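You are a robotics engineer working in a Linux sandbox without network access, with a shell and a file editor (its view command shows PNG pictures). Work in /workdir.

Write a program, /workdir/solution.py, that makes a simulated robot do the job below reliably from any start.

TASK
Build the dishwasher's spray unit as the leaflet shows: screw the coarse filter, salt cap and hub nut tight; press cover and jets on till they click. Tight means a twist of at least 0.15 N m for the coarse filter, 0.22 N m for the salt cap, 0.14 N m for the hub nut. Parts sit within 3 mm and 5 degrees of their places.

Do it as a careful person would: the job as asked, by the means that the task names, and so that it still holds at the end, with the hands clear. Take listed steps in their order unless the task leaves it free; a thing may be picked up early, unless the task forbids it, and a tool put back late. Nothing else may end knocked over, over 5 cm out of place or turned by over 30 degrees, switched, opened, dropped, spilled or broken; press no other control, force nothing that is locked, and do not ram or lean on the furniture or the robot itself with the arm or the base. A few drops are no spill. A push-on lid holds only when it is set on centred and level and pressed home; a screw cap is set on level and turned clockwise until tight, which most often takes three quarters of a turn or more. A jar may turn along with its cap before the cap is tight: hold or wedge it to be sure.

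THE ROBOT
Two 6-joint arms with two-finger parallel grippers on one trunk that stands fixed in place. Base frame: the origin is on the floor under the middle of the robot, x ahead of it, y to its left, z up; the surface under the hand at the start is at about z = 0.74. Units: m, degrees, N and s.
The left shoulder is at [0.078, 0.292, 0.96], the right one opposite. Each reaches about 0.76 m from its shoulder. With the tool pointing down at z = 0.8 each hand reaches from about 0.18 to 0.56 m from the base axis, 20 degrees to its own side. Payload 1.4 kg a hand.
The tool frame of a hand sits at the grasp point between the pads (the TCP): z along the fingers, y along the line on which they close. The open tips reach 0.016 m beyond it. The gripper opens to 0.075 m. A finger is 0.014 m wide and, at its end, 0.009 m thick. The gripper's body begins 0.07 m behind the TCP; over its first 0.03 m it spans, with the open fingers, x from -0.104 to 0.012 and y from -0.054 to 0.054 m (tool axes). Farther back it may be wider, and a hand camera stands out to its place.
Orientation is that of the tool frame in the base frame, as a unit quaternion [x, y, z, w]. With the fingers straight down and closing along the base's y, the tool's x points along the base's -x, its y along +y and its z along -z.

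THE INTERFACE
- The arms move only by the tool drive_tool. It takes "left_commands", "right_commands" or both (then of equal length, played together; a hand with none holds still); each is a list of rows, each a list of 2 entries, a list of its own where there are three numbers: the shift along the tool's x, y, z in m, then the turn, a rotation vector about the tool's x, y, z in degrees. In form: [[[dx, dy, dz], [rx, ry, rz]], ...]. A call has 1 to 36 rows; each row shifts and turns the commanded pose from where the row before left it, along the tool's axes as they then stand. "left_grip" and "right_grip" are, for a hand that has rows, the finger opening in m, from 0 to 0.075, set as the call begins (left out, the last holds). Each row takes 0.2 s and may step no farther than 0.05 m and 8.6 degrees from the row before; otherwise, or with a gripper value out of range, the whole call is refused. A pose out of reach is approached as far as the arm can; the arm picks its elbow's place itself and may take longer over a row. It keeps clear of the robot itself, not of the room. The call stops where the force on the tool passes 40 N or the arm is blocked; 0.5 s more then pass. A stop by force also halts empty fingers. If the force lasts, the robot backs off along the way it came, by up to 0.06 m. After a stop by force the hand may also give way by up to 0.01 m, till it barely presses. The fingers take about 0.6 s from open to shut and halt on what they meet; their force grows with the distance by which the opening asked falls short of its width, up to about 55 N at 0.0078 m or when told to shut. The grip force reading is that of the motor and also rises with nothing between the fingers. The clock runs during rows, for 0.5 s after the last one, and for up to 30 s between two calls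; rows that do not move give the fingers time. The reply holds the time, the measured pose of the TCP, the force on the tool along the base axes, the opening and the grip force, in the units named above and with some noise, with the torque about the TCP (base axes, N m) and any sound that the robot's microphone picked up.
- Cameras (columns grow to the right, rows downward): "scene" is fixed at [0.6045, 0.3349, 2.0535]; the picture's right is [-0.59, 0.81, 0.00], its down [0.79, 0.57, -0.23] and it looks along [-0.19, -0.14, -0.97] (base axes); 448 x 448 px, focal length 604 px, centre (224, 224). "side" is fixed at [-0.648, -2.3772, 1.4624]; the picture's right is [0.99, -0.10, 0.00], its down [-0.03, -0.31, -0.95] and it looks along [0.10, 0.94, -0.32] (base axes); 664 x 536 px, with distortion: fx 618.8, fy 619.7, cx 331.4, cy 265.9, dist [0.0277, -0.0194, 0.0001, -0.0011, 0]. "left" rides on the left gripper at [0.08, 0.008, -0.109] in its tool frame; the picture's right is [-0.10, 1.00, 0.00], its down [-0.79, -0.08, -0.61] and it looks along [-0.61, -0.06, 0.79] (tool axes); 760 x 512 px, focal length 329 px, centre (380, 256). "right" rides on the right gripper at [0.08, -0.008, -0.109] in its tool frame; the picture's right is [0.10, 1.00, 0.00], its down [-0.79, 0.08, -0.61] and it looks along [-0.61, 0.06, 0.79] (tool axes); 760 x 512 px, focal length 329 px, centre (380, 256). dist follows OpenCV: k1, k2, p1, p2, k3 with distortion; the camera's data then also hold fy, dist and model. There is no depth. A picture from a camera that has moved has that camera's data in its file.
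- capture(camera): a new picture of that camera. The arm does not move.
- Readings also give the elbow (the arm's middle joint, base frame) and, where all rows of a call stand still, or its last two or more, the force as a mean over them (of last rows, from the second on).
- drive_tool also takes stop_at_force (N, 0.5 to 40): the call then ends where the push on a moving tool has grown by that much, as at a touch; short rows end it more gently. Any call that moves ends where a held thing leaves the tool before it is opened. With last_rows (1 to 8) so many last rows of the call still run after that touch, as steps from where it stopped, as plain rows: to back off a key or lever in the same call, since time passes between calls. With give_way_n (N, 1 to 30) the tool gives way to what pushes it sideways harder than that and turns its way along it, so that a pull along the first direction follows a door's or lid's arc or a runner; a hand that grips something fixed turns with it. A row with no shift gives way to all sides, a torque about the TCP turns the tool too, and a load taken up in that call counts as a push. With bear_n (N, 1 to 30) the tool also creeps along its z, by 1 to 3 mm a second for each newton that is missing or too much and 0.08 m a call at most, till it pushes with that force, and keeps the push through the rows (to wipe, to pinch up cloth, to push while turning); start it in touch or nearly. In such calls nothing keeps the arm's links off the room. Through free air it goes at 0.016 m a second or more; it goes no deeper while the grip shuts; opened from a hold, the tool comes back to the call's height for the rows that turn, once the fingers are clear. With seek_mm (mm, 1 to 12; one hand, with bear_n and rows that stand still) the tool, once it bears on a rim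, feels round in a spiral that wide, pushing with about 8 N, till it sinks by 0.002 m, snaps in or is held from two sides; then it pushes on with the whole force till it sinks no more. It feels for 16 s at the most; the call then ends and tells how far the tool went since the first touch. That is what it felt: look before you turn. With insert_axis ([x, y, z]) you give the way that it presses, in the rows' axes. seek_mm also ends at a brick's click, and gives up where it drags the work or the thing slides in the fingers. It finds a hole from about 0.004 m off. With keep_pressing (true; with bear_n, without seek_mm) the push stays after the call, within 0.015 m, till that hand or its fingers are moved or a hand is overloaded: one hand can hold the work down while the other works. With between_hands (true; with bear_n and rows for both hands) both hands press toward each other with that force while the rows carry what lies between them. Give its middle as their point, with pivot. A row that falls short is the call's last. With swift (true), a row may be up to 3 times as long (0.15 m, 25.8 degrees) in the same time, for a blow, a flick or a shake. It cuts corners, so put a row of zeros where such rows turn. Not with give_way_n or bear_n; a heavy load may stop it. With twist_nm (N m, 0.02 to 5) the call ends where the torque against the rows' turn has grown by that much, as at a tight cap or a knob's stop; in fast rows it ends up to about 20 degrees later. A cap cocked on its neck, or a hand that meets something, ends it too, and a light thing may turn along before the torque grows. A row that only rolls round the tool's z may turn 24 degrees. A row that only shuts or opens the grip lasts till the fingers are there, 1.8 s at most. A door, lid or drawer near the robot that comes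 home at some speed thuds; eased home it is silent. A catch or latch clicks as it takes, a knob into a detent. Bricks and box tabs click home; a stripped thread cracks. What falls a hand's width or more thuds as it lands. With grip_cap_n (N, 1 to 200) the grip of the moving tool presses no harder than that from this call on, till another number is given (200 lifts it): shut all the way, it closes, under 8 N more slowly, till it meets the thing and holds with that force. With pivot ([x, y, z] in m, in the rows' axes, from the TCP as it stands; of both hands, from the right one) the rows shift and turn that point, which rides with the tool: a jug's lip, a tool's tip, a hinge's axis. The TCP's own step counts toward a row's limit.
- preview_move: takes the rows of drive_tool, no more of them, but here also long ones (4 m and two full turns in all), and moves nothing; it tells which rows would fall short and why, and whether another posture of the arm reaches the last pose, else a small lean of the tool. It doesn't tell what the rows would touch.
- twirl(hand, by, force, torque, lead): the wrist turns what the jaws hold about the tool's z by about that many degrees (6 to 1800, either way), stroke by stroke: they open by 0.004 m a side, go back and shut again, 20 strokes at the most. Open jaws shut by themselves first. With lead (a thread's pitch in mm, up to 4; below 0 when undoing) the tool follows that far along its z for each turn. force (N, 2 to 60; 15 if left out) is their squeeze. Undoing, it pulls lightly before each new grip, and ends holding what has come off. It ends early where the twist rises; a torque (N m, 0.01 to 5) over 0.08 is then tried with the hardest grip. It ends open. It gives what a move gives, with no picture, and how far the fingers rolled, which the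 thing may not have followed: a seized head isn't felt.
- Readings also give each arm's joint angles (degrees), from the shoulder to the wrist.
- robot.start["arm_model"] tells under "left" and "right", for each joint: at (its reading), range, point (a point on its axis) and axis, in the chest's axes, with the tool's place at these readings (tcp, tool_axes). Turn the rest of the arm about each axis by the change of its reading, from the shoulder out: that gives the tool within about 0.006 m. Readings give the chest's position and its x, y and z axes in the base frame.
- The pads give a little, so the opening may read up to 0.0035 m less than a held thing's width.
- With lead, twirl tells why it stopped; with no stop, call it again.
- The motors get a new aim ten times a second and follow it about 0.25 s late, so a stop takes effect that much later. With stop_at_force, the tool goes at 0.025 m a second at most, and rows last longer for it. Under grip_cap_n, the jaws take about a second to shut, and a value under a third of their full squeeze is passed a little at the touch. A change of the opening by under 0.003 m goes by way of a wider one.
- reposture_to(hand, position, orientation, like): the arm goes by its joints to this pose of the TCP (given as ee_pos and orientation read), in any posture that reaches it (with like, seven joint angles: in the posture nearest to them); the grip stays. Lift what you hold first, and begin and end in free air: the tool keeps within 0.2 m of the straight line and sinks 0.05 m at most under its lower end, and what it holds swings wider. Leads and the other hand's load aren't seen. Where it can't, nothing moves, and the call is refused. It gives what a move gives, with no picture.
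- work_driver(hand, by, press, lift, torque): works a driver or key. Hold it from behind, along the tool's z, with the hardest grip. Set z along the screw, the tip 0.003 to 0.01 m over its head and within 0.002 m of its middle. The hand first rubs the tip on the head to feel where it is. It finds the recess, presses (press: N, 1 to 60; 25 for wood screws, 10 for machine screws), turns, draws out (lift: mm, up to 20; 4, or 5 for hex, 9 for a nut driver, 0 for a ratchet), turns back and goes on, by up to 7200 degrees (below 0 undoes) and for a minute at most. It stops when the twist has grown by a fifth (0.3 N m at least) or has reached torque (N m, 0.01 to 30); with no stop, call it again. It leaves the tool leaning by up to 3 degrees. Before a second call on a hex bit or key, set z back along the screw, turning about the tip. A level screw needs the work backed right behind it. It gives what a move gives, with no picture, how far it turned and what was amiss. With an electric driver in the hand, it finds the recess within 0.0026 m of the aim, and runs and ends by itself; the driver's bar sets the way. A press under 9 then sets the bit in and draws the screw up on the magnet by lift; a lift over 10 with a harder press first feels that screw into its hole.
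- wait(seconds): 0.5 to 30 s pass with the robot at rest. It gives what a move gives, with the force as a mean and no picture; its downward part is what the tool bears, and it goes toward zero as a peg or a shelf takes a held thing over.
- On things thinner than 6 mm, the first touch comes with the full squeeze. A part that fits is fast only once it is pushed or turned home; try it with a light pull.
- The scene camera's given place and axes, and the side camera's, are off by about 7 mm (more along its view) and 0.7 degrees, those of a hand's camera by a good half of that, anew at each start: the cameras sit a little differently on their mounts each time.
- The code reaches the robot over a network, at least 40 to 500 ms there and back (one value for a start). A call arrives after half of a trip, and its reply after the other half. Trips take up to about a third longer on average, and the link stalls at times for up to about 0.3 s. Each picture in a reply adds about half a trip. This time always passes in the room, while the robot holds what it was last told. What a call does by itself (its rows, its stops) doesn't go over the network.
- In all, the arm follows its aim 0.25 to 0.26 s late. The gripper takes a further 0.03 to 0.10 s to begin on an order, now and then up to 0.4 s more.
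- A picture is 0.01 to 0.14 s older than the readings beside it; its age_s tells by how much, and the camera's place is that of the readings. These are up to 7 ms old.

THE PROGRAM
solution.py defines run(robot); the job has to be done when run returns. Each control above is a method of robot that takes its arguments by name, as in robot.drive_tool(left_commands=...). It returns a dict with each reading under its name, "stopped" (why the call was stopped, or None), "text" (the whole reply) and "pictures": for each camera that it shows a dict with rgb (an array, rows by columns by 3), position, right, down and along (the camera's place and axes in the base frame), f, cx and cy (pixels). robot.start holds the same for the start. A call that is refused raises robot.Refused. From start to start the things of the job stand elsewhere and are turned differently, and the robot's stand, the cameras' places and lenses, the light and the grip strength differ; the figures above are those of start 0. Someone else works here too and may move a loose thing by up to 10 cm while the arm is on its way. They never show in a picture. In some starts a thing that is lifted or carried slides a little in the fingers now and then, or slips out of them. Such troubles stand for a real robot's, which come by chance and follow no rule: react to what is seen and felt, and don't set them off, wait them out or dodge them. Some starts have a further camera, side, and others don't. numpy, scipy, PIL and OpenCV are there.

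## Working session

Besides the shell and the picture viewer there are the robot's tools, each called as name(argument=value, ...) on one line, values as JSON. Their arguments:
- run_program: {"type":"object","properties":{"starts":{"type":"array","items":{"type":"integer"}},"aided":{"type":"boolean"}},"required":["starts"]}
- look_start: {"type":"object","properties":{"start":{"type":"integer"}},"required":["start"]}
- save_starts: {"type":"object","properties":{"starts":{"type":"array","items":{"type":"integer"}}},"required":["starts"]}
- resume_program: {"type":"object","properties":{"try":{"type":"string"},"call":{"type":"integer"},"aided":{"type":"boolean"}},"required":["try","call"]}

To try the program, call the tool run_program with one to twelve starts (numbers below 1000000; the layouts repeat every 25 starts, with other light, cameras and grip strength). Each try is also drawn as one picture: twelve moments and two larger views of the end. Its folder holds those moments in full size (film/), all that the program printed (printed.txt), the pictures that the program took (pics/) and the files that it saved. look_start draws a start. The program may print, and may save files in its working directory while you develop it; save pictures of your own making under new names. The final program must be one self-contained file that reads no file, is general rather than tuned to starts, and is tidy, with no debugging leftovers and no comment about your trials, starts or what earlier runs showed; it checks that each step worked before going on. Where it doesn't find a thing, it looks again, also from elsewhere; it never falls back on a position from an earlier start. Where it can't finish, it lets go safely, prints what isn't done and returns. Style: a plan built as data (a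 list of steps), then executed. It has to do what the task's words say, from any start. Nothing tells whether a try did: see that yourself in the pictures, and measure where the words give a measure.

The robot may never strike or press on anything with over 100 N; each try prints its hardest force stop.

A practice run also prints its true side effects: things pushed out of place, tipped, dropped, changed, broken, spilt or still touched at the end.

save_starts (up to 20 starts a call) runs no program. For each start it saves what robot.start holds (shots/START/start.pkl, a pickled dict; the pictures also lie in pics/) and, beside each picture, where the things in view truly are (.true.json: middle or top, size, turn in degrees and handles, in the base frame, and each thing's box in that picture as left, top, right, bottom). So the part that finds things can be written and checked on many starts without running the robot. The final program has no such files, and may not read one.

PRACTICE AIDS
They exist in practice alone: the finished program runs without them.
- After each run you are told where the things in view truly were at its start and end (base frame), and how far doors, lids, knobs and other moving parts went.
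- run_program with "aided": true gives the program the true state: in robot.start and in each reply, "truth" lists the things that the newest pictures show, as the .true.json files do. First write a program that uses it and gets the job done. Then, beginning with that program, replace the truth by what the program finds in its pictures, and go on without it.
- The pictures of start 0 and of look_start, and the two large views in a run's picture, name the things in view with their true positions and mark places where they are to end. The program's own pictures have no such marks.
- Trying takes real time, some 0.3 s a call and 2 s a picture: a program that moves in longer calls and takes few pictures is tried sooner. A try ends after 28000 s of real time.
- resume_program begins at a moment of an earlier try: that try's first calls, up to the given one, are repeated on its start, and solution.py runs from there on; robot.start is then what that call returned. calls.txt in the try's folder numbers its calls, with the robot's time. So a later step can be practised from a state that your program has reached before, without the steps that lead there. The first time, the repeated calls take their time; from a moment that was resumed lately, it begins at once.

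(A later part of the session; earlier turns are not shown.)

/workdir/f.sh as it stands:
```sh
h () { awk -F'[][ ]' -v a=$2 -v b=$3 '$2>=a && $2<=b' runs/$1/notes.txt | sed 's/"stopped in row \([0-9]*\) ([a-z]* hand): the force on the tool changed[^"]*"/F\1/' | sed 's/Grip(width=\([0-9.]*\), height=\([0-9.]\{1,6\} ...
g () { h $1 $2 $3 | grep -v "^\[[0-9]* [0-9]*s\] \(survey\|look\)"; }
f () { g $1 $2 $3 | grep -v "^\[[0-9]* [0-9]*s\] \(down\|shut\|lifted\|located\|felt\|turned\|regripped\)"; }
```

run_program(starts=[319,321,322,323,324,325,329,331,335,345,341,333])

```text
start 319: the program ran to its end; ended at 2004 s after 892 calls; force stops 0; side effects: none; picture: runs/047_start319/film.png
truly, at the start (base frame, m): drain valve middle [0.449, -0.129, 0.751], turned 71.0 degrees; mesh plate middle [0.449, 0.465, 0.749], turned 134.0 degrees; fine filter middle [0.539, 0.199, 0.773], turned 4.0 degrees; salt seal middle [0.416, 0.01, 0.756], turned -108.0 degrees; bearing washer middle [0.393, -0.06, 0.757], turned -108.0 degrees; spray arm middle [0.627, 0.4, 0.749], turned -85.0 degrees; pump cover middle [0.316, -0.035, 0.748], turned 31.0 degrees; coarse filter middle [0.613, 0.024, 0.768], turned -46.0 degrees; salt cap middle [0.576, -0.089, 0.75], turned 31.0 degrees; hub nut middle [0.385, -0.125, 0.749], turned 16.0 degrees; orange jet middle [0.308, 0.223, 0.748], turned 172.0 degrees; orange jet middle [0.331, -0.17, 0.748], turned 90.0 degrees; white jet middle [0.286, 0.054, 0.746], turned 91.0 degrees; white jet middle [0.488, -0.129, 0.746], turned -6.0 degrees; crumb catcher middle [0.36, -0.225, 0.765], turned -90.0 degrees; washer rest middle [0.406, -0.02, 0.747], turned -108.0 degrees
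truly, at the end (base frame, m): mesh plate middle [0.41, 0.236, 0.824], turned -90.0 degrees; fine filter middle [0.41, 0.279, 0.793], turned -86.0 degrees; salt seal middle [0.41, 0.107, 0.817], turned -109.0 degrees; bearing washer middle [0.41, 0.185, 0.841], turned -155.0 degrees; spray arm middle [0.41, 0.185, 0.853], turned 90.0 degrees; pump cover middle [0.374, 0.225, 0.803], turned 31.0 degrees; coarse filter middle [0.41, 0.28, 0.814], turned -3.0 degrees; salt cap middle [0.41, 0.107, 0.83], turned 82.0 degrees; hub nut middle [0.41, 0.185, 0.87], turned -169.0 degrees; orange jet middle [0.411, 0.055, 0.864], turned -165.0 degrees; white jet middle [0.41, 0.257, 0.862], turned 175.0 degrees; white jet middle [0.41, 0.113, 0.862], turned 169.0 degrees; trap bottom middle [0.36, -0.315, 0.768], turned -78.0 degrees; crumb catcher middle [0.36, -0.225, 0.765], turned -90.0 degrees; trap body middle [0.468, -0.275, 0.779], turned 80.0 degrees; cone washer middle [0.585, -0.375, 0.752], turned -90.0 degrees
Mishap at 'lay spray arm': the fingers did not close on it.
Mishap at 'lay spray arm': it is not where it was.
The spray unit is built.

start 321: the program ran to its end; ended at 1608 s after 946 calls; force stops 0; side effects: none; picture: runs/047_start321/film.png
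truly, at the start (base frame, m): drain valve middle [0.335, -0.183, 0.751], turned 44.0 degrees; mesh plate middle [0.35, 0.435, 0.749], turned 167.0 degrees; fine filter middle [0.474, 0.291, 0.773], turned 54.0 degrees; salt seal middle [0.45, -0.082, 0.756], turned -97.0 degrees; bearing washer middle [0.442, -0.156, 0.757], turned -97.0 degrees; spray arm middle [0.559, 0.277, 0.749], turned -92.0 degrees; coarse filter middle [0.337, -0.047, 0.768], turned -53.0 degrees; salt cap middle [0.603, -0.051, 0.75], turned 144.0 degrees; hub nut middle [0.258, -0.143, 0.749], turned -30.0 degrees; orange jet middle [0.553, 0.082, 0.748], turned -57.0 degrees; orange jet middle [0.435, -0.209, 0.748], turned -157.0 degrees; white jet middle [0.506, 0.018, 0.746], turned 79.0 degrees; white jet middle [0.543, 0.028, 0.746], turned -43.0 degrees; crumb catcher middle [0.31, -0.275, 0.765], turned -90.0 degrees; washer rest middle [0.446, -0.114, 0.747], turned -97.0 degrees; trap body middle [0.418, -0.325, 0.779], turned 80.0 degrees
truly, at the end (base frame, m): mesh plate middle [0.36, 0.186, 0.824], turned -90.0 degrees; fine filter middle [0.36, 0.231, 0.793], turned 46.0 degrees; salt seal middle [0.36, 0.057, 0.817], turned 161.0 degrees; bearing washer middle [0.36, 0.136, 0.841], turned 114.0 degrees; spray arm middle [0.36, 0.135, 0.853], turned 90.0 degrees; coarse filter middle [0.36, 0.23, 0.814], turned 164.0 degrees; salt cap middle [0.36, 0.057, 0.83], turned -115.0 degrees; hub nut middle [0.36, 0.135, 0.87], turned 156.0 degrees; orange jet middle [0.361, 0.005, 0.864], turned -27.0 degrees; white jet middle [0.36, 0.207, 0.862], turned -23.0 degrees; white jet middle [0.361, 0.063, 0.862], turned 151.0 degrees; trap bottom middle [0.31, -0.365, 0.768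], turned -78.0 degrees; crumb catcher middle [0.31, -0.275, 0.765], turned -90.0 degrees; trap body middle [0.418, -0.325, 0.779], turned 80.0 degrees; large seal middle [0.535, -0.34, 0.758], turned -90.0 degrees; cone washer middle [0.535, -0.425, 0.752], turned -90.0 degrees
Mishap at 'press orange jet': the fingers did not close on it.
Mishap at 'press orange jet': it is not where it was.
The spray unit is built.

start 322: the program ran to its end; ended at 2328 s after 1134 calls; force stops 0; side effects: none; picture: runs/047_start322/film.png
truly, at the start (base frame, m): drain valve middle [0.398, -0.325, 0.751], turned -132.0 degrees; mesh plate middle [0.638, 0.017, 0.749], turned -41.0 degrees; fine filter middle [0.485, -0.404, 0.773], turned 143.0 degrees; salt seal middle [0.357, -0.376, 0.756], turned -127.0 degrees; bearing washer middle [0.312, -0.435, 0.757], turned -127.0 degrees; spray arm middle [0.72, -0.12, 0.749], turned -131.0 degrees; pump cover middle [0.194, -0.401, 0.748], turned 115.0 degrees; coarse filter middle [0.281, -0.215, 0.768], turned -143.0 degrees; salt cap middle [0.282, -0.518, 0.75], turned 71.0 degrees; hub nut middle [0.348, -0.559, 0.749], turned 110.0 degrees; orange jet middle [0.406, -0.052, 0.748], turned -120.0 degrees; orange jet middle [0.546, -0.28, 0.748], turned 84.0 degrees; white jet middle [0.379, -0.488, 0.746], turned -47.0 degrees; washer rest middle [0.337, -0.401, 0.747], turned -127.0 degrees; leaflet middle [0.702, -0.411, 0.873], turned -135.0 degrees; trap body middle [0.136, -0.525, 0.779], turned 35.0 degrees
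truly, at the end (base frame, m): mesh plate middle [0.456, -0.123, 0.824], turned -135.0 degrees; fine filter middle [0.489, -0.092, 0.793], turned 107.0 degrees; salt seal middle [0.365, -0.214, 0.817], turned -92.0 degrees; bearing washer middle [0.421, -0.159, 0.841], turned -7.0 degrees; spray arm middle [0.421, -0.159, 0.853], turned 45.0 degrees; pump cover middle [0.424, -0.105, 0.803], turned 169.0 degrees; coarse filter middle [0.488, -0.092, 0.814], turned 36.0 degrees; salt cap middle [0.366, -0.214, 0.83], turned -136.0 degrees; hub nut middle [0.421, -0.159, 0.87], turned 75.0 degrees; orange jet middle [0.329, -0.251, 0.864], turned -169.0 degrees; orange jet middle [0.514, -0.068, 0.865], turned 172.0 degrees; white jet middle [0.472, -0.109, 0.863], turned -174.0 degrees; white jet middle [0.37, -0.21, 0.862], turned -9.0 degrees; washer rest middle [0.324, -0.429, 0.747], turned -135.0 degrees; crumb catcher middle [0.095, -0.414, 0.765], turned -135.0 degrees; trap body middle [0.136, -0.525, 0.779], turned 35.0 degrees
Mishap at 'screw coarse filter': it is not where it was.
Mishap at 'screw coarse filter': the fingers met something beside it.
Mishap at 'screw coarse filter': it does not go home.
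Mishap at 'press white jet': the spray arm cannot be held.
The spray unit is built.

start 323: the program ran to its end; ended at 1778 s after 1014 calls; force stops 0; side effects: none; picture: runs/047_start323/film.png
truly, at the start (base frame, m): drain valve middle [0.412, -0.13, 0.751], turned -63.0 degrees; mesh plate middle [0.397, 0.295, 0.749], turned 68.0 degrees; fine filter middle [0.672, -0.238, 0.773], turned 114.0 degrees; salt seal middle [0.497, -0.108, 0.756], turned -76.0 degrees; bearing washer middle [0.514, -0.18, 0.757], turned -76.0 degrees; spray arm middle [0.61, 0.224, 0.749], turned -98.0 degrees; pump cover middle [0.319, -0.314, 0.748], turned 130.0 degrees; coarse filter middle [0.622, -0.069, 0.768], turned -177.0 degrees; salt cap middle [0.4, -0.255, 0.75], turned -30.0 degrees; hub nut middle [0.534, -0.262, 0.749], turned -51.0 degrees; orange jet middle [0.63, -0.169, 0.748], turned -68.0 degrees; orange jet middle [0.328, -0.004, 0.748], turned 111.0 degrees; white jet middle [0.334, -0.266, 0.746], turned 23.0 degrees; white jet middle [0.363, -0.108, 0.746], turned -63.0 degrees; crumb catcher middle [0.36, -0.375, 0.765], turned -90.0 degrees; trap bottom middle [0.36, -0.465, 0.768], turned -78.0 degrees
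truly, at the end (base frame, m): drain valve middle [0.374, 0.075, 0.792], turned -7.0 degrees; mesh plate middle [0.41, 0.085, 0.824], turned -90.0 degrees; fine filter middle [0.41, 0.13, 0.793], turned 173.0 degrees; salt seal middle [0.41, -0.043, 0.817], turned 31.0 degrees; bearing washer middle [0.41, 0.035, 0.841], turned 146.0 degrees; spray arm middle [0.41, 0.034, 0.853], turned 90.0 degrees; pump cover middle [0.374, 0.075, 0.803], turned 30.0 degrees; coarse filter middle [0.41, 0.13, 0.814], turned -28.0 degrees; salt cap middle [0.41, -0.043, 0.83], turned 81.0 degrees; hub nut middle [0.41, 0.035, 0.87], turned -137.0 degrees; orange jet middle [0.41, -0.095, 0.864], turned 135.0 degrees; white jet middle [0.41, -0.038, 0.862], turned 41.0 degrees; white jet middle [0.409, 0.106, 0.863], turned 81.0 degrees; crumb catcher middle [0.36, -0.375, 0.765], turned -90.0 degrees; trap bottom middle [0.36, -0.465, 0.768], turned -78.0 degrees; trap body middle [0.468, -0.425, 0.779], turned 80.0 degrees
Mishap at 'lay drain valve': it is not where it was.
The spray unit is built.

start 324: the program ran to its end; ended at 1682 s after 832 calls; force stops 0; side effects: none; picture: runs/047_start324/film.png
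truly, at the start (base frame, m): drain valve middle [0.394, -0.151, 0.751], turned 110.0 degrees; mesh plate middle [0.318, 0.418, 0.749], turned 96.0 degrees; fine filter middle [0.546, 0.1, 0.773], turned 1.0 degrees; salt seal middle [0.419, -0.025, 0.756], turned -105.0 degrees; bearing washer middle [0.4, -0.097, 0.757], turned -105.0 degrees; spray arm middle [0.56, 0.325, 0.749], turned -92.0 degrees; pump cover middle [0.311, -0.118, 0.748], turned 8.0 degrees; coarse filter middle [0.476, 0.331, 0.768], turned 174.0 degrees; salt cap middle [0.517, 0.011, 0.75], turned -92.0 degrees; hub nut middle [0.591, -0.095, 0.749], turned 28.0 degrees; orange jet middle [0.512, -0.105, 0.748], turned 54.0 degrees; orange jet middle [0.464, 0.17, 0.748], turned -27.0 degrees; white jet middle [0.296, -0.053, 0.746], turned -35.0 degrees; white jet middle [0.533, -0.185, 0.746], turned 164.0 degrees; crumb catcher middle [0.31, -0.275, 0.765], turned -90.0 degrees; washer rest middle [0.411, -0.056, 0.747], turned -105.0 degrees
truly, at the end (base frame, m): drain valve middle [0.324, 0.175, 0.792], turned -75.0 degrees; mesh plate middle [0.36, 0.185, 0.824], turned -90.0 degrees; fine filter middle [0.36, 0.23, 0.793], turned -107.0 degrees; salt seal middle [0.36, 0.058, 0.817], turned -33.0 degrees; bearing washer middle [0.36, 0.135, 0.841], turned 159.0 degrees; spray arm middle [0.36, 0.135, 0.853], turned -90.0 degrees; pump cover middle [0.324, 0.175, 0.803], turned 117.0 degrees; coarse filter middle [0.36, 0.23, 0.814], turned -15.0 degrees; salt cap middle [0.36, 0.057, 0.83], turned 26.0 degrees; hub nut middle [0.36, 0.135, 0.87], turned -85.0 degrees; orange jet middle [0.361, 0.005, 0.864], turned -131.0 degrees; orange jet middle [0.359, 0.265, 0.864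], turned -3.0 degrees; white jet middle [0.361, 0.063, 0.862], turned -52.0 degrees; white jet middle [0.36, 0.207, 0.863], turned 8.0 degrees; trap bottom middle [0.31, -0.365, 0.768], turned -78.0 degrees; crumb catcher middle [0.31, -0.275, 0.765], turned -90.0 degrees
The spray unit is built.

start 325: the program ran to its end; ended at 1751 s after 900 calls; force stops 0; side effects: none; picture: runs/047_start325/film.png
truly, at the start (base frame, m): drain valve middle [0.528, 0.185, 0.751], turned -108.0 degrees; mesh plate middle [0.327, 0.44, 0.749], turned 82.0 degrees; fine filter middle [0.561, 0.122, 0.773], turned -91.0 degrees; salt seal middle [0.475, 0.031, 0.756], turned -110.0 degrees; bearing washer middle [0.45, -0.039, 0.757], turned -110.0 degrees; spray arm middle [0.567, 0.403, 0.749], turned -94.0 degrees; pump cover middle [0.362, -0.021, 0.748], turned 89.0 degrees; coarse filter middle [0.568, 0.035, 0.768], turned -178.0 degrees; salt cap middle [0.589, -0.092, 0.75], turned -110.0 degrees; hub nut middle [0.478, 0.197, 0.749], turned 10.0 degrees; orange jet middle [0.267, 0.227, 0.748], turned 7.0 degrees; orange jet middle [0.379, 0.048, 0.748], turned 151.0 degrees; white jet middle [0.361, -0.149, 0.746], turned -124.0 degrees; white jet middle [0.309, 0.021, 0.746], turned -19.0 degrees; trap bottom middle [0.31, -0.315, 0.768], turned -78.0 degrees; trap body middle [0.418, -0.275, 0.779], turned 80.0 degrees
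truly, at the end (base frame, m): drain valve middle [0.324, 0.225, 0.792], turned -101.0 degrees; mesh plate middle [0.36, 0.234, 0.824], turned -90.0 degrees; fine filter middle [0.36, 0.28, 0.793], turned -56.0 degrees; salt seal middle [0.36, 0.107, 0.817], turned -48.0 degrees; bearing washer middle [0.36, 0.185, 0.841], turned 158.0 degrees; spray arm middle [0.36, 0.185, 0.853], turned -90.0 degrees; pump cover middle [0.324, 0.225, 0.803], turned 89.0 degrees; coarse filter middle [0.36, 0.28, 0.814], turned -3.0 degrees; salt cap middle [0.36, 0.107, 0.83], turned -27.0 degrees; hub nut middle [0.36, 0.185, 0.87], turned -76.0 degrees; orange jet middle [0.359, 0.055, 0.864], turned 162.0 degrees; white jet middle [0.36, 0.257, 0.862], turned 170.0 degrees; white jet middle [0.36, 0.113, 0.863], turned 100.0 degrees; trap bottom middle [0.31, -0.315, 0.768], turned -78.0 degrees; trap body middle [0.418, -0.275, 0.779], turned 80.0 degrees; crumb catcher middle [0.31, -0.225, 0.765], turned -90.0 degrees
Mishap at 'press orange jet': it is not where it was.
The spray unit is built.

start 329: the program ran to its end; ended at 5207 s after 2008 calls; force stops 0; side effects: none; picture: runs/047_start329/film.png
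truly, at the start (base frame, m): drain valve middle [0.26, -0.131, 0.751], turned -138.0 degrees; mesh plate middle [0.285, 0.321, 0.749], turned -16.0 degrees; fine filter middle [0.533, -0.076, 0.773], turned -32.0 degrees; salt seal middle [0.285, -0.215, 0.756], turned -93.0 degrees; bearing washer middle [0.281, -0.289, 0.757], turned -93.0 degrees; spray arm middle [0.457, 0.194, 0.749], turned -82.0 degrees; pump cover middle [0.481, 0.002, 0.748], turned 100.0 degrees; coarse filter middle [0.551, 0.174, 0.768], turned -2.0 degrees; salt cap middle [0.51, -0.178, 0.75], turned 68.0 degrees; hub nut middle [0.45, -0.299, 0.749], turned -78.0 degrees; orange jet middle [0.213, 0.09, 0.748], turned 85.0 degrees; orange jet middle [0.314, -0.148, 0.748], turned 128.0 degrees; white jet middle [0.212, -0.197, 0.746], turned 97.0 degrees; white jet middle [0.204, 0.02, 0.746], turned 69.0 degrees; crumb catcher middle [0.26, -0.375, 0.765], turned -90.0 degrees; washer rest middle [0.283, -0.247, 0.747], turned -93.0 degrees
truly, at the end (base frame, m): mesh plate middle [0.309, 0.085, 0.824], turned -90.0 degrees; fine filter middle [0.31, 0.13, 0.793], turned -179.0 degrees; salt seal middle [0.31, -0.043, 0.817], turned -51.0 degrees; spray arm middle [0.31, 0.035, 0.853], turned 177.0 degrees; pump cover middle [0.274, 0.075, 0.803], turned -25.0 degrees; coarse filter middle [0.31, 0.13, 0.814], turned 148.0 degrees; salt cap middle [0.31, -0.043, 0.83], turned -169.0 degrees; hub nut middle [0.31, 0.035, 0.869], turned 96.0 degrees; orange jet middle [0.23, 0.245, 0.748], turned 83.0 degrees; orange jet middle [0.314, -0.148, 0.748], turned 128.0 degrees; white jet middle [0.212, -0.197, 0.746], turned 97.0 degrees; white jet middle [0.21, -0.097, 0.746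], turned 70.0 degrees; crumb catcher middle [0.26, -0.375, 0.765], turned -90.0 degrees; trap bottom middle [0.26, -0.465, 0.768], turned -78.0 degrees; trap body middle [0.368, -0.425, 0.779], turned 80.0 degrees; washer rest middle [0.283, -0.247, 0.747], turned -93.0 degrees
Mishap at 'make room on the bench': the cup is held up.
Mishap at 'screw hub nut': it does not get tight.
Mishap at 'screw hub nut': it does not get tight.
Mishap at 'screw hub nut': it does not get tight.
Mishap at 'screw hub nut': it does not get tight.
Mishap at 'screw hub nut': it does not get tight.
Mishap at 'screw hub nut': it does not get tight.
Mishap at 'screw hub nut': it does not get tight.
Mishap at 'screw hub nut': it does not get tight.
Mishap at 'screw hub nut': it does not get tight.
Mishap at 'screw hub nut': it does not get tight.
Mishap at 'screw hub nut': it does not get tight.
Mishap at 'screw hub nut': it does not get tight.
Gave up at 'screw hub nut'. Not done: screw hub nut, press orange jet, press orange jet, press white jet, press white jet, check spray arm, align spray arm

start 331: the program ran to its end; ended at 1634 s after 838 calls; force stops 0; side effects: none; picture: runs/047_start331/film.png
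truly, at the start (base frame, m): drain valve middle [0.437, -0.167, 0.751], turned 162.0 degrees; mesh plate middle [0.356, 0.356, 0.749], turned 105.0 degrees; fine filter middle [0.447, 0.065, 0.773], turned 50.0 degrees; salt seal middle [0.319, -0.094, 0.756], turned -82.0 degrees; bearing washer middle [0.33, -0.167, 0.757], turned -82.0 degrees; spray arm middle [0.508, 0.293, 0.749], turned 83.0 degrees; pump cover middle [0.548, 0.073, 0.748], turned -2.0 degrees; coarse filter middle [0.457, -0.072, 0.768], turned -112.0 degrees; salt cap middle [0.528, -0.231, 0.75], turned 22.0 degrees; hub nut middle [0.241, -0.086, 0.749], turned -42.0 degrees; orange jet middle [0.209, 0.14, 0.748], turned -46.0 degrees; white jet middle [0.24, -0.24, 0.746], turned -26.0 degrees; white jet middle [0.296, -0.244, 0.746], turned 90.0 degrees; washer rest middle [0.324, -0.125, 0.747], turned -82.0 degrees; crumb catcher middle [0.26, -0.325, 0.765], turned -90.0 degrees; trap body middle [0.368, -0.375, 0.779], turned 80.0 degrees
truly, at the end (base frame, m): drain valve middle [0.274, 0.125, 0.792], turned -124.0 degrees; mesh plate middle [0.31, 0.135, 0.824], turned -90.0 degrees; fine filter middle [0.311, 0.18, 0.793], turned 55.0 degrees; salt seal middle [0.309, 0.007, 0.817], turned 21.0 degrees; bearing washer middle [0.31, 0.085, 0.841], turned 163.0 degrees; spray arm middle [0.31, 0.085, 0.853], turned -90.0 degrees; coarse filter middle [0.31, 0.18, 0.814], turned -26.0 degrees; salt cap middle [0.31, 0.007, 0.83], turned 159.0 degrees; hub nut middle [0.31, 0.085, 0.87], turned -108.0 degrees; orange jet middle [0.31, -0.045, 0.864], turned -133.0 degrees; white jet middle [0.31, 0.013, 0.862], turned -56.0 degrees; white jet middle [0.309, 0.157, 0.863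], turned 73.0 degrees; trap bottom middle [0.26, -0.415, 0.768], turned -78.0 degrees; crumb catcher middle [0.26, -0.325, 0.765], turned -90.0 degrees; trap body middle [0.368, -0.375, 0.779], turned 80.0 degrees; large seal middle [0.485, -0.39, 0.758], turned -90.0 degrees
Mishap at 'lay fine filter': the fingers did not close on it.
Mishap at 'lay fine filter': it is not where it was.
The spray unit is built.

start 335: the program ran to its end; ended at 1852 s after 945 calls; force stops 0; side effects: none; picture: runs/047_start335/film.png
truly, at the start (base frame, m): drain valve middle [0.285, -0.239, 0.751], turned -15.0 degrees; mesh plate middle [0.34, 0.334, 0.749], turned 161.0 degrees; fine filter middle [0.441, 0.086, 0.773], turned -139.0 degrees; salt seal middle [0.308, -0.108, 0.756], turned -92.0 degrees; bearing washer middle [0.305, -0.182, 0.757], turned -92.0 degrees; spray arm middle [0.51, 0.322, 0.749], turned -92.0 degrees; pump cover middle [0.194, -0.176, 0.748], turned 90.0 degrees; coarse filter middle [0.498, -0.097, 0.768], turned -112.0 degrees; salt cap middle [0.505, -0.229, 0.75], turned -172.0 degrees; hub nut middle [0.444, -0.305, 0.749], turned 99.0 degrees; orange jet middle [0.225, -0.043, 0.748], turned -107.0 degrees; orange jet middle [0.183, 0.124, 0.748], turned -26.0 degrees; white jet middle [0.379, -0.054, 0.746], turned 158.0 degrees; white jet middle [0.391, -0.206, 0.746], turned 88.0 degrees; trap body middle [0.368, -0.375, 0.779], turned 80.0 degrees; crumb catcher middle [0.26, -0.325, 0.765], turned -90.0 degrees
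truly, at the end (base frame, m): drain valve middle [0.274, 0.125, 0.792], turned 51.0 degrees; mesh plate middle [0.31, 0.135, 0.824], turned -90.0 degrees; fine filter middle [0.31, 0.18, 0.793], turned 161.0 degrees; salt seal middle [0.31, 0.007, 0.817], turned 27.0 degrees; bearing washer middle [0.31, 0.085, 0.841], turned 10.0 degrees; spray arm middle [0.31, 0.085, 0.853], turned 90.0 degrees; coarse filter middle [0.31, 0.18, 0.814], turned 154.0 degrees; salt cap middle [0.31, 0.007, 0.83], turned -37.0 degrees; hub nut middle [0.31, 0.085, 0.87], turned 18.0 degrees; orange jet middle [0.31, 0.215, 0.864], turned -49.0 degrees; orange jet middle [0.31, -0.045, 0.864], turned 114.0 degrees; white jet middle [0.31, 0.157, 0.862], turned 86.0 degrees; white jet middle [0.31, 0.013, 0.862], turned 107.0 degrees; trap bottom middle [0.26, -0.415, 0.768], turned -78.0 degrees; crumb catcher middle [0.26, -0.325, 0.765], turned -90.0 degrees; trap body middle [0.368, -0.375, 0.779], turned 80.0 degrees
The spray unit is built.

start 345: the program ran to its end; ended at 1838 s after 950 calls; force stops 0; side effects: none; picture: runs/047_start345/film.png
truly, at the start (base frame, m): drain valve middle [0.54, 0.177, 0.751], turned -43.0 degrees; mesh plate middle [0.445, 0.372, 0.749], turned -11.0 degrees; fine filter middle [0.579, 0.016, 0.773], turned -79.0 degrees; salt seal middle [0.471, -0.151, 0.756], turned -115.0 degrees; bearing washer middle [0.439, -0.218, 0.757], turned -115.0 degrees; spray arm middle [0.614, 0.257, 0.749], turned -93.0 degrees; pump cover middle [0.509, -0.063, 0.748], turned -124.0 degrees; coarse filter middle [0.399, -0.055, 0.768], turned 107.0 degrees; salt cap middle [0.657, -0.198, 0.75], turned -153.0 degrees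; hub nut middle [0.415, -0.283, 0.749], turned -90.0 degrees; orange jet middle [0.544, -0.277, 0.748], turned 8.0 degrees; white jet middle [0.284, 0.176, 0.746], turned -88.0 degrees; white jet middle [0.322, 0.048, 0.746], turned -35.0 degrees; washer rest middle [0.457, -0.18, 0.747], turned -115.0 degrees; crumb catcher middle [0.36, -0.325, 0.765], turned -90.0 degrees; trap body middle [0.468, -0.375, 0.779], turned 80.0 degrees
truly, at the end (base frame, m): mesh plate middle [0.41, 0.135, 0.824], turned -90.0 degrees; fine filter middle [0.41, 0.18, 0.793], turned -21.0 degrees; salt seal middle [0.41, 0.007, 0.817], turned 167.0 degrees; spray arm middle [0.41, 0.085, 0.853], turned 90.0 degrees; pump cover middle [0.374, 0.125, 0.803], turned -95.0 degrees; coarse filter middle [0.41, 0.18, 0.814], turned -21.0 degrees; salt cap middle [0.41, 0.007, 0.83], turned 31.0 degrees; hub nut middle [0.41, 0.085, 0.87], turned 102.0 degrees; orange jet middle [0.411, -0.045, 0.864], turned -166.0 degrees; white jet middle [0.41, 0.157, 0.862], turned 26.0 degrees; white jet middle [0.411, 0.013, 0.862], turned 83.0 degrees; trap bottom middle [0.36, -0.415, 0.768], turned -78.0 degrees; crumb catcher middle [0.36, -0.325, 0.765], turned -90.0 degrees; trap body middle [0.468, -0.375, 0.779], turned 80.0 degrees; washer rest middle [0.457, -0.18, 0.747], turned -115.0 degrees; large seal middle [0.585, -0.39, 0.758], turned -90.0 degrees
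Mishap at 'lay drain valve': it is not where it was.
The spray unit is built.

start 341: the program ran to its end; ended at 2139 s after 1059 calls; force stops 0; side effects: none; picture: runs/047_start341/film.png
truly, at the start (base frame, m): drain valve middle [0.644, -0.033, 0.751], turned 168.0 degrees; mesh plate middle [0.52, 0.42, 0.749], turned 87.0 degrees; fine filter middle [0.58, -0.102, 0.773], turned -68.0 degrees; salt seal middle [0.491, -0.052, 0.756], turned -97.0 degrees; bearing washer middle [0.482, -0.125, 0.757], turned -97.0 degrees; spray arm middle [0.664, 0.339, 0.749], turned -86.0 degrees; pump cover middle [0.675, -0.09, 0.748], turned 5.0 degrees; coarse filter middle [0.4, -0.071, 0.768], turned 173.0 degrees; salt cap middle [0.581, 0.157, 0.75], turned -69.0 degrees; hub nut middle [0.329, -0.208, 0.749], turned -87.0 degrees; orange jet middle [0.462, -0.181, 0.748], turned 100.0 degrees; orange jet middle [0.348, 0.011, 0.748], turned 107.0 degrees; white jet middle [0.383, -0.193, 0.746], turned -159.0 degrees; white jet middle [0.376, -0.129, 0.746], turned 105.0 degrees; crumb catcher middle [0.41, -0.275, 0.765], turned -90.0 degrees; washer rest middle [0.488, -0.084, 0.747], turned -97.0 degrees
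truly, at the end (base frame, m): mesh plate middle [0.459, 0.185, 0.824], turned -90.0 degrees; fine filter middle [0.46, 0.23, 0.793], turned 147.0 degrees; salt seal middle [0.46, 0.057, 0.817], turned -97.0 degrees; bearing washer middle [0.461, 0.135, 0.841], turned 50.0 degrees; spray arm middle [0.46, 0.135, 0.853], turned 90.0 degrees; coarse filter middle [0.46, 0.23, 0.814], turned -15.0 degrees; salt cap middle [0.46, 0.057, 0.83], turned -4.0 degrees; hub nut middle [0.46, 0.135, 0.87], turned -101.0 degrees; orange jet middle [0.46, 0.265, 0.864], turned 16.0 degrees; orange jet middle [0.46, 0.005, 0.864], turned -126.0 degrees; white jet middle [0.46, 0.063, 0.862], turned 104.0 degrees; white jet middle [0.46, 0.207, 0.863], turned 4.0 degrees; trap bottom middle [0.41, -0.365, 0.768], turned -78.0 degrees; crumb catcher middle [0.41, -0.275, 0.765], turned -90.0 degrees; trap body middle [0.518, -0.325, 0.779], turned 80.0 degrees
Mishap at 'lay drain valve': the fingers did not close on it.
Mishap at 'lay drain valve': it is not where it was.
The spray unit is built.

start 333: the program ran to its end; ended at 1769 s after 1004 calls; force stops 0; side effects: none; picture: runs/047_start333/film.png
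truly, at the start (base frame, m): drain valve middle [0.405, 0.048, 0.751], turned -141.0 degrees; mesh plate middle [0.446, 0.451, 0.749], turned 108.0 degrees; fine filter middle [0.643, 0.191, 0.773], turned 87.0 degrees; salt seal middle [0.492, -0.012, 0.756], turned -80.0 degrees; bearing washer middle [0.504, -0.085, 0.757], turned -80.0 degrees; spray arm middle [0.627, 0.423, 0.749], turned -93.0 degrees; pump cover middle [0.46, -0.179, 0.748], turned -37.0 degrees; coarse filter middle [0.605, -0.162, 0.768], turned 25.0 degrees; salt cap middle [0.545, 0.279, 0.75], turned 84.0 degrees; hub nut middle [0.583, -0.034, 0.749], turned -122.0 degrees; orange jet middle [0.429, -0.08, 0.748], turned 84.0 degrees; orange jet middle [0.428, -0.026, 0.748], turned 62.0 degrees; white jet middle [0.371, -0.173, 0.746], turned 29.0 degrees; white jet middle [0.502, 0.156, 0.746], turned 23.0 degrees; crumb catcher middle [0.36, -0.225, 0.765], turned -90.0 degrees; trap bottom middle [0.36, -0.315, 0.768], turned -78.0 degrees
truly, at the end (base frame, m): drain valve middle [0.374, 0.225, 0.792], turned 33.0 degrees; mesh plate middle [0.41, 0.234, 0.824], turned -90.0 degrees; fine filter middle [0.409, 0.28, 0.793], turned 81.0 degrees; salt seal middle [0.41, 0.107, 0.817], turned -69.0 degrees; bearing washer middle [0.41, 0.185, 0.841], turned 62.0 degrees; spray arm middle [0.409, 0.185, 0.853], turned 90.0 degrees; pump cover middle [0.374, 0.225, 0.803], turned -18.0 degrees; coarse filter middle [0.41, 0.28, 0.814], turned 177.0 degrees; salt cap middle [0.41, 0.107, 0.83], turned 135.0 degrees; hub nut middle [0.41, 0.185, 0.87], turned -179.0 degrees; orange jet middle [0.409, 0.315, 0.864], turned -22.0 degrees; orange jet middle [0.41, 0.055, 0.864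], turned 34.0 degrees; white jet middle [0.41, 0.113, 0.863], turned -73.0 degrees; white jet middle [0.409, 0.257, 0.862], turned 58.0 degrees; trap bottom middle [0.36, -0.315, 0.768], turned -78.0 degrees; crumb catcher middle [0.36, -0.225, 0.765], turned -90.0 degrees
Mishap at 'lay salt seal': it does not sit home.
Mishap at 'press orange jet': the fingers met something beside it.
The spray unit is built.
```

```bash
cd /workdir; . ./f.sh; grep -n "FAIL\|STOP" runs/047_start329/notes.txt | cut -c1-150 | head -5; n=$(grep -n "===== hub nut" runs/047_start329/notes.txt | tail -1 | cut -d: -f1); sed -n "$n,+95p" runs/047_start329/notes.txt | cut -c1-150; ls -ld --time-style=full-iso runs/047_*/film.png runs/047_*/look_0002.pkl | awk '{print $7,$9}' | cut -c1-8,19-
```

```text
148:[287 547s] FAILURE make room on the bench the cup is held up 
308:[687 1395s] FAILURE screw hub nut it does not get tight 
341:[808 1730s] FAILURE screw hub nut it does not get tight 
374:[927 2070s] FAILURE screw hub nut it does not get tight 
418:[1059 2467s] FAILURE screw hub nut it does not get tight 
[541 1020s] ===== hub nut 3.1 right Grip(width=0.033, height=0.004, yaws=(), xy=(0, 0), mounts=True, risk=0, roll=0, spare=0.007) tilt 0 195 [ 140.  -
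[545 1031s] look right tub 0.00 0 [0. 0. 0. 0. 0. 0.]
[545 1031s] located hub nut [-1.   1.8  0.   0.   0.   0. ]
[562 1050s] down [-0.7  1.  -0.1  0.   0.1  0.1]
[563 1051s] shut 0.0318 30.8 [-0.  -0.   0.1  0.1 -0.   0.1]
[564 1053s] lifted 0.0318 [0. 0. 0.] []
[569 1065s] look right tub 0.79 42 [-1.5  0.9  1.4 -0.9 -0.1  0.1]
[569 1065s] in hand 0.85 29 / 0.82 28 [-0.3 -0.1  0.6  0.   0.1 -0. ] [-0.8 -0.   1.5  0.   0.1 -0. ]
[569 1065s] base 0.79 42 [-2.2  1.   0.8 -0.5 -0.  -0. ]
[575 1071s] presented [-0.   0.2 14.4  0.  -0.2 -0.1]
[576 1073s] lowered 8 ["stopped in row 7 (right hand): the force on the tool changed by as much as was asked; the commanded pose now lies on the row's
[578 1082s] turned 195 False [ 0.9  1.7 11.6] [0.3, -0.6, 0.9] [0.04, -0.03, 0.03] []
[584 1094s] regripped 0.0324 [-0.2  0.7 10.4  0.5  0.1  0.1]
[585 1105s] turned 390 False [ 3.1 -4.3  9.3] [1.5, 0.1, 1.9] [-0.08, -0.03, 0.02] []
[592 1119s] regripped 0.0314 [ 0.3 -1.  10.1  0.1  0.1  0.3]
[593 1129s] turned 584 False [ 3.2 -2.6  9.3] [-0.1, -0.8, 1.4] [0.0, 0.01, 0.07] []
[599 1142s] regripped 0.0317 [-0.2 -0.8  8.1  0.5  0.2  0.4]
[600 1151s] turned 779 False [ 2.6 -2.5  7.5] [1.6, 1.4, 2.5] [-0.02, 0.01, 0.03] []
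[609 1166s] regripped 0.0317 [-0.5  0.4  9.5  0.5  0.1  0.5]
[610 1176s] turned 974 False [ 2.7 -2.3  9. ] [1.6, -0.2, 2.6] [-0.06, 0.0, 0.06] []
[616 1189s] regripped 0.0312 [ 0.2 -0.3  5.3  0.2  0.1  0.7]
[617 1198s] turned 1168 False [ 3.1 -2.5  5.4] [1.8, 0.5, 3.7] [0.0, -0.01, 0.04] []
[624 1212s] regripped 0.0319 [-0.3 -0.1  3.9  0.8  0.2  1.1]
[625 1223s] turned 1363 False [ 2.8 -2.3  4.2] [3.2, 0.8, 3.9] [-0.01, 0.04, 0.07] []
[635 1239s] regripped 0.0316 [-0.4 -0.7  4.9  0.2  0.1  1. ]
[636 1249s] turned 1558 False [ 3.2 -2.3  4.9] [2.1, 1.0, 3.6] [-0.01, 0.0, 0.06] []
[643 1262s] regripped 0.0315 [-0.1 -0.1  2.4  0.4  0.2  0.7]
[644 1272s] turned 1753 False [ 2.7 -2.3  2.6] [0.8, 0.0, 2.6] [-0.05, 0.02, 0.03] []
[649 1284s] regripped 0.0314 [-0.6  0.3  1.3  0.5  0.1  0.7]
[650 1295s] turned 1947 False [ 3.6 -2.9  0.9] [3.0, 2.3, 4.3] [-0.03, 0.06, 0.01] []
[658 1309s] regripped 0.0317 [-0.1 -0.5  1.5  0.5  0.2  1. ]
[659 1320s] turned 2142 False [ 3.7 -3.1  1.8] [4.0, 2.5, 2.9] [-0.08, 0.05, 0.04] []
[666 1334s] regripped 0.0315 [-0.3 -0.2  1.2  0.5  0.   1.1]
[667 1343s] turned 2337 False [ 2.9 -2.5  1.1] [2.7, 1.9, 3.1] [-0.03, 0.03, 0.01] []
[674 1356s] regripped 0.0319 [-0.7 -0.6  0.4  0.3  0.3  1.1]
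[675 1366s] turned 2532 False [ 2.7 -2.1  0.7] [2.6, 0.5, 3.5] [0.01, -0.02, 0.07] []
[682 1380s] regripped 0.0317 [ 0.3 -1.3  0.8  0.3  0.1  1.1]
[683 1390s] turned 2727 False [ 3.1 -1.9  0.6] [2.4, 1.0, 4.8] [-0.05, 0.0, 0.09] []
[687 1395s] FAILURE screw hub nut it does not get tight 
[689 1396s] look right tub 0.80 72 [-1.4 -0.   0.9 -0.1  0.3 -0. ]
[689 1396s] base 0.81 73 [-1.2 -0.1  0.8 -0.   0.1 -0. ]
[689 1396s] mounted 0.98 65 [-0.2  0.   0.6 -0.  -0.1 -0. ]
[699 1417s] down [ 0.4 -0.3 -0.5  0.2  0.2  0.2]
[700 1418s] shut 0.0319 31.4 [-0.3 -0.4 -0.7  0.2  0.2 -0. ]
[702 1428s] turned 195 False [-0.1  0.   1.2] [0.1, -2.4, 4.2] [0.06, 0.08, 0.05] []
[710 1442s] regripped 0.0313 [-1.   0.7  1.  -0.  -0.  97.5]
[711 1452s] turned 389 False [-0.8 -0.3  0.5] [0.8, -1.9, 3.5] [0.0, -0.02, 0.09] []
[718 1466s] regripped 0.0319 [ 0.1  0.4  0.7  0.3  0.  97.9]
[719 1475s] turned 585 False [-0.9 -0.9  0.2] [-0.2, 0.3, 2.1] [0.0, 0.03, 0.06] []
[725 1488s] regripped 0.0316 [-0.7  0.4 -0.8  0.4  0.3 98.3]
[726 1496s] turned 780 False [-0.6 -0.7 -0.6] [1.3, -1.9, 2.3] [0.07, 0.05, 0.06] []
[731 1508s] regripped 0.0315 [ 0.3  1.5 -0.7  0.8  0.1 98.7]
[732 1518s] turned 975 False [-0.4 -0.1 -0.3] [1.8, -2.5, 3.2] [0.09, 0.04, 0.07] []
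[739 1532s] regripped 0.0318 [-1.6  0.   1.6 -0.1  0.  98.3]
[740 1540s] turned 1169 False [1.1 1.  1. ] [-2.6, 2.2, 2.2] [-0.06, -0.06, 0.06] []
[745 1551s] regripped 0.0316 [-0.1 -0.1 -0.9  0.2  0.2 98.2]
[746 1561s] turned 1364 False [-0.5 -0.7 -1.2] [-0.9, 1.1, -0.1] [0.01, 0.01, 0.04] []
[754 1575s] regripped 0.0317 [-0.1  0.6 -0.3  0.1 -0.3 98.3]
[755 1586s] turned 1559 False [-1.7 -1.  -0.2] [0.8, -0.3, 2.8] [0.03, -0.07, 0.05] []
[762 1599s] regripped 0.0318 [-0.1  0.4  0.3  0.   0.1 98.2]
[763 1608s] turned 1753 False [-0.7 -0.3 -0.3] [-0.1, -1.8, 2.4] [0.04, 0.0, 0.04] []
[769 1621s] regripped 0.0316 [-1.1  0.5 -0.8  0.2  0.1 97.9]
[770 1631s] turned 1948 False [ 0.1  0.2 -0.7] [-0.3, -1.6, 3.7] [0.0, -0.02, -0.01] []
[778 1646s] regripped 0.0315 [-0.5 -0.2  0.6  0.   0.1 97.9]
[779 1654s] turned 2143 False [-0.4 -0.3  0.8] [-2.8, 2.3, 1.5] [-0.06, 0.0, 0.08] []
[786 1668s] regripped 0.0315 [-0.1  0.4  1.3  0.1 -0.2 98. ]
[787 1677s] turned 2337 False [-0.2 -0.2  1.5] [0.7, -1.3, 3.5] [0.03, -0.06, 0.02] []
[796 1692s] regripped 0.0319 [-0.5  0.2  1.3  0.4 -0.  97.8]
[797 1702s] turned 2532 False [-0.5 -0.7  1.3] [0.1, -2.2, 3.7] [0.01, -0.01, 0.04] []
[804 1716s] regripped 0.0316 [-1.1  0.1  0.7 -0.1 -0.1 97.4]
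[805 1726s] turned 2726 False [-0.1 -0.1  0.8] [1.0, -0.7, 1.2] [-0.01, -0.06, 0.04] []
[808 1730s] FAILURE screw hub nut it does not get tight 
[811 1732s] look left tub 0.67 58 [-1.6 -0.3  1.3  0.7  0.9  0.4]
[811 1732s] base 0.63 55 [-1.  -0.   1.   0.6  0.3  0.5]
[811 1732s] mounted 1.00 66 [ 0.3 -0.   0.2 -0.3 -0.1 -0. ]
[818 1750s] down [ 0.5 -0.1  1.  -0.1 -0.2 -0. ]
[819 1751s] shut 0.0319 31.1 [-0.4  0.5 -0.5  0.1 -0.2 -0. ]
[821 1764s] turned 195 False [-0.9 -0.3  0.5] [0.0, -2.4, 4.7] [-0.01, -0.03, 0.06] []
[828 1778s] regripped 0.0315 [  -0.3    0.3    0.9   -0.2   -0.  -165.8]
[829 1788s] turned 389 False [-0.3 -0.6  0.9] [-0.2, -1.4, 2.1] [-0.02, -0.02, 0.04] []
[835 1801s] regripped 0.0316 [  -1.2    0.8    0.2   -0.6    0.2 -165.8]
[836 1808s] turned 584 False [-0.6 -0.8  0.4] [0.6, -1.4, 3.2] [0.03, 0.08, 0.06] []
[843 1822s] regripped 0.0319 [   0.2    0.6    1.2   -0.3    0.3 -165.6]
[844 1834s] turned 779 False [-0.5 -0.2  0.8] [-2.4, 1.0, 2.2] [0.06, -0.1, 0.05] []
[850 1846s] regripped 0.0316 [  -0.4    0.6    0.4    0.1    0.1 -165.7]
[851 1856s] turned 974 False [-1.  -0.5  0.6] [0.2, -1.8, 2.2] [0.03, -0.08, 0.06] []
[858 1870s] regripped 0.0315 [   0.     0.8    0.2    0.1    0.6 -165.7]
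[859 1879s] turned 1168 False [-0.5 -0.3 -0.5] [-0.6, -1.5, 4.1] [0.02, -0.07, 0.1] []
[867 1894s] regripped 0.0315 [   0.2    1.1    0.4   -0.4    0.2 -165.6]
[868 1904s] turned 1363 False [-1.1 -0.9  0.5] [1.2, -2.1, 3.2] [0.08, 0.06, 0.03] []
[875 1918s] regripped 0.0317 [  -1.2   -0.5    0.6   -0.3   -0.1 -165.7]
[876 1928s] turned 1558 False [-1.  -1.2  0.7] [0.8, 0.4, 1.6] [-0.08, -0.02, 0.0] []
[882 1941s] regripped 0.0316 [  -0.9    0.5    1.1   -0.4    0.7 -165. ]
[883 1951s] turned 1753 False [-0.8 -0.4  1.2] [0.1, -2.2, 3.3] [0.03, 0.0, 0.03] []
[890 1965s] regripped 0.0317 [   0.1    0.5    0.3   -0.     0.7 -165. ]
[891 1973s] turned 1948 False [-0.3 -0.4 -0.2] [-0.7, 0.1, 3.2] [-0.03, -0.07, 0.06] []
00:00:00 runs/047_start319/film.png
04:11:17 runs/047_start319/look_0002.pkl
00:00:00 runs/047_start321/film.png
04:10:17 runs/047_start321/look_0002.pkl
00:00:00 runs/047_start322/film.png
00:00:00 runs/047_start323/film.png
04:10:44 runs/047_start323/look_0002.pkl
00:00:00 runs/047_start324/film.png
04:11:15 runs/047_start324/look_0002.pkl
00:00:00 runs/047_start325/film.png
04:11:11 runs/047_start325/look_0002.pkl
00:00:00 runs/047_start329/film.png
04:10:15 runs/047_start329/look_0002.pkl
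00:00:00 runs/047_start331/film.png
04:10:43 runs/047_start331/look_0002.pkl
00:00:00 runs/047_start333/film.png
04:10:44 runs/047_start333/look_0002.pkl
00:00:00 runs/047_start335/film.png
04:11:13 runs/047_start335/look_0002.pkl
00:00:00 runs/047_start341/film.png
04:10:43 runs/047_start341/look_0002.pkl
00:00:00 runs/047_start345/film.png
04:10:18 runs/047_start345/look_0002.pkl
```

```bash
cd /workdir && for r in runs/046_* runs/047_*; do echo $r $(ls -l --time-style=+%H:%M $r/look_*.pkl | awk '{print $6}' | sed -n '1p;$p'); done; ls -l --time-style=+%H:%M runs/047_start329/look_*.pkl | awk '{print $6,substr($7,24,4)}' | tail -22 | tr '\n' ' '; grep "^\[576 " runs/047_start329/notes.txt | cut -c200-400; grep -h -A1 "presented" runs/047_start3{19,21,23,24,25,31,35}/notes.txt | grep -A1 "presented.* 1[345]\.[0-9] " | grep lowered | sed 's/\[".*"\]//' | cut -c1-90 | tail -12; grep -n "def mount" -A28 src/mount.py | tail -14
```

```text
runs/046_start301 03:22 03:58
runs/046_start302 03:22 03:55
runs/046_start303 03:23 03:58
runs/046_start305 03:23 04:00
runs/046_start307 03:22 03:57
runs/046_start309 03:23 03:54
runs/046_start311 03:22 03:54
runs/046_start312 03:22 03:59
runs/046_start313 03:22 03:55
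runs/046_start314 03:22 03:57
runs/046_start315 03:23 03:54
runs/046_start318 03:22 03:51
runs/047_start319 04:11 04:47
runs/047_start321 04:10 04:42
runs/047_start322 04:10 04:57
runs/047_start323 04:10 04:45
runs/047_start324 04:11 04:43
runs/047_start325 04:11 04:45
runs/047_start329 04:10 06:22
runs/047_start331 04:10 04:43
runs/047_start333 04:10 04:45
runs/047_start335 04:11 04:46
runs/047_start341 04:10 04:50
runs/047_start345 04:10 04:47
04:31 0569 04:38 0689 04:48 0811 04:57 0930 04:58 0934 04:58 0938 04:58 0941 04:58 0943 04:58 0946 05:08 1062 05:17 1178 05:25 1288 05:35 1403 05:45 1525 05:58 1649 05:58 1653 05:58 1658 05:59 1661 05:59 1663 05:59 1666 06:09 1783 06:22 1896 0.  -0.1] [-2.1, -2.3, -0.4]
[331 697s] lowered 8  [-1.2 -1.6  6.4 -0.2  0.1 -0. ] [-2.4, -3.1, -1.3]
[551 1177s] lowered 8  [ 0.2 -0.8 12.2 -0.2 -0.1 -0.3] [0.7, -0.8, 1.1]
[497 819s] lowered 8  [-0.1 -0.3 12.4 -0.3 -0.2  0.3] [0.2, -0.8, -0.5]
[430 874s] lowered 8  [-0.7 -0.8 12.8 -0.3  0.3 -0.1] [-1.2, 0.1, -1.5]
[442 779s] lowered 8  [-1.1  0.1  6.8 -0.1  0.2  0.3] [-0.3, -0.9, -0.2]
[568 1036s] lowered 8  [-0.4 -0.4 12.5 -0.2 -0.  -0.2] [-0.4, -0.2, 0.2]
[510 956s] lowered 8  [-1.1 -0.3 12.1  0.   0.1 -0.1] [-0.5, -0.5, -0.7]
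[406 800s] lowered 8  [-0.5  0.8 13.1  0.2 -0.2  0.1] [0.7, 0.8, -1.1]
[551 1075s] lowered 8  [-1.1 -0.3 16.1  0.5 -0.2  0.1] [-1.4, -1.5, -0.4]
382-                self.screw(carry.arm, step, seat, carry.swing)
383-        finally:
384-            if step.pitch:
385-                self.placed[step].pose[:3, :3] = turn(Z, heading(carry.arm.held))
386-            for arm in carry.arm, self.other(carry.arm):
387-                if arm.part:
388-                    self.release(arm)
389-        self.busy = carry.arm
390-        if not self.inspect(step)[0]:
391-            raise Failure("it does not sit home")
392-
393-    def turn_blade(self, goal, period, tolerance):
394-        """Turns the spray arm on its post, by its hub, till it points that way. The tolerance grows with each try."""
395-        blade = self.scene.blade
```

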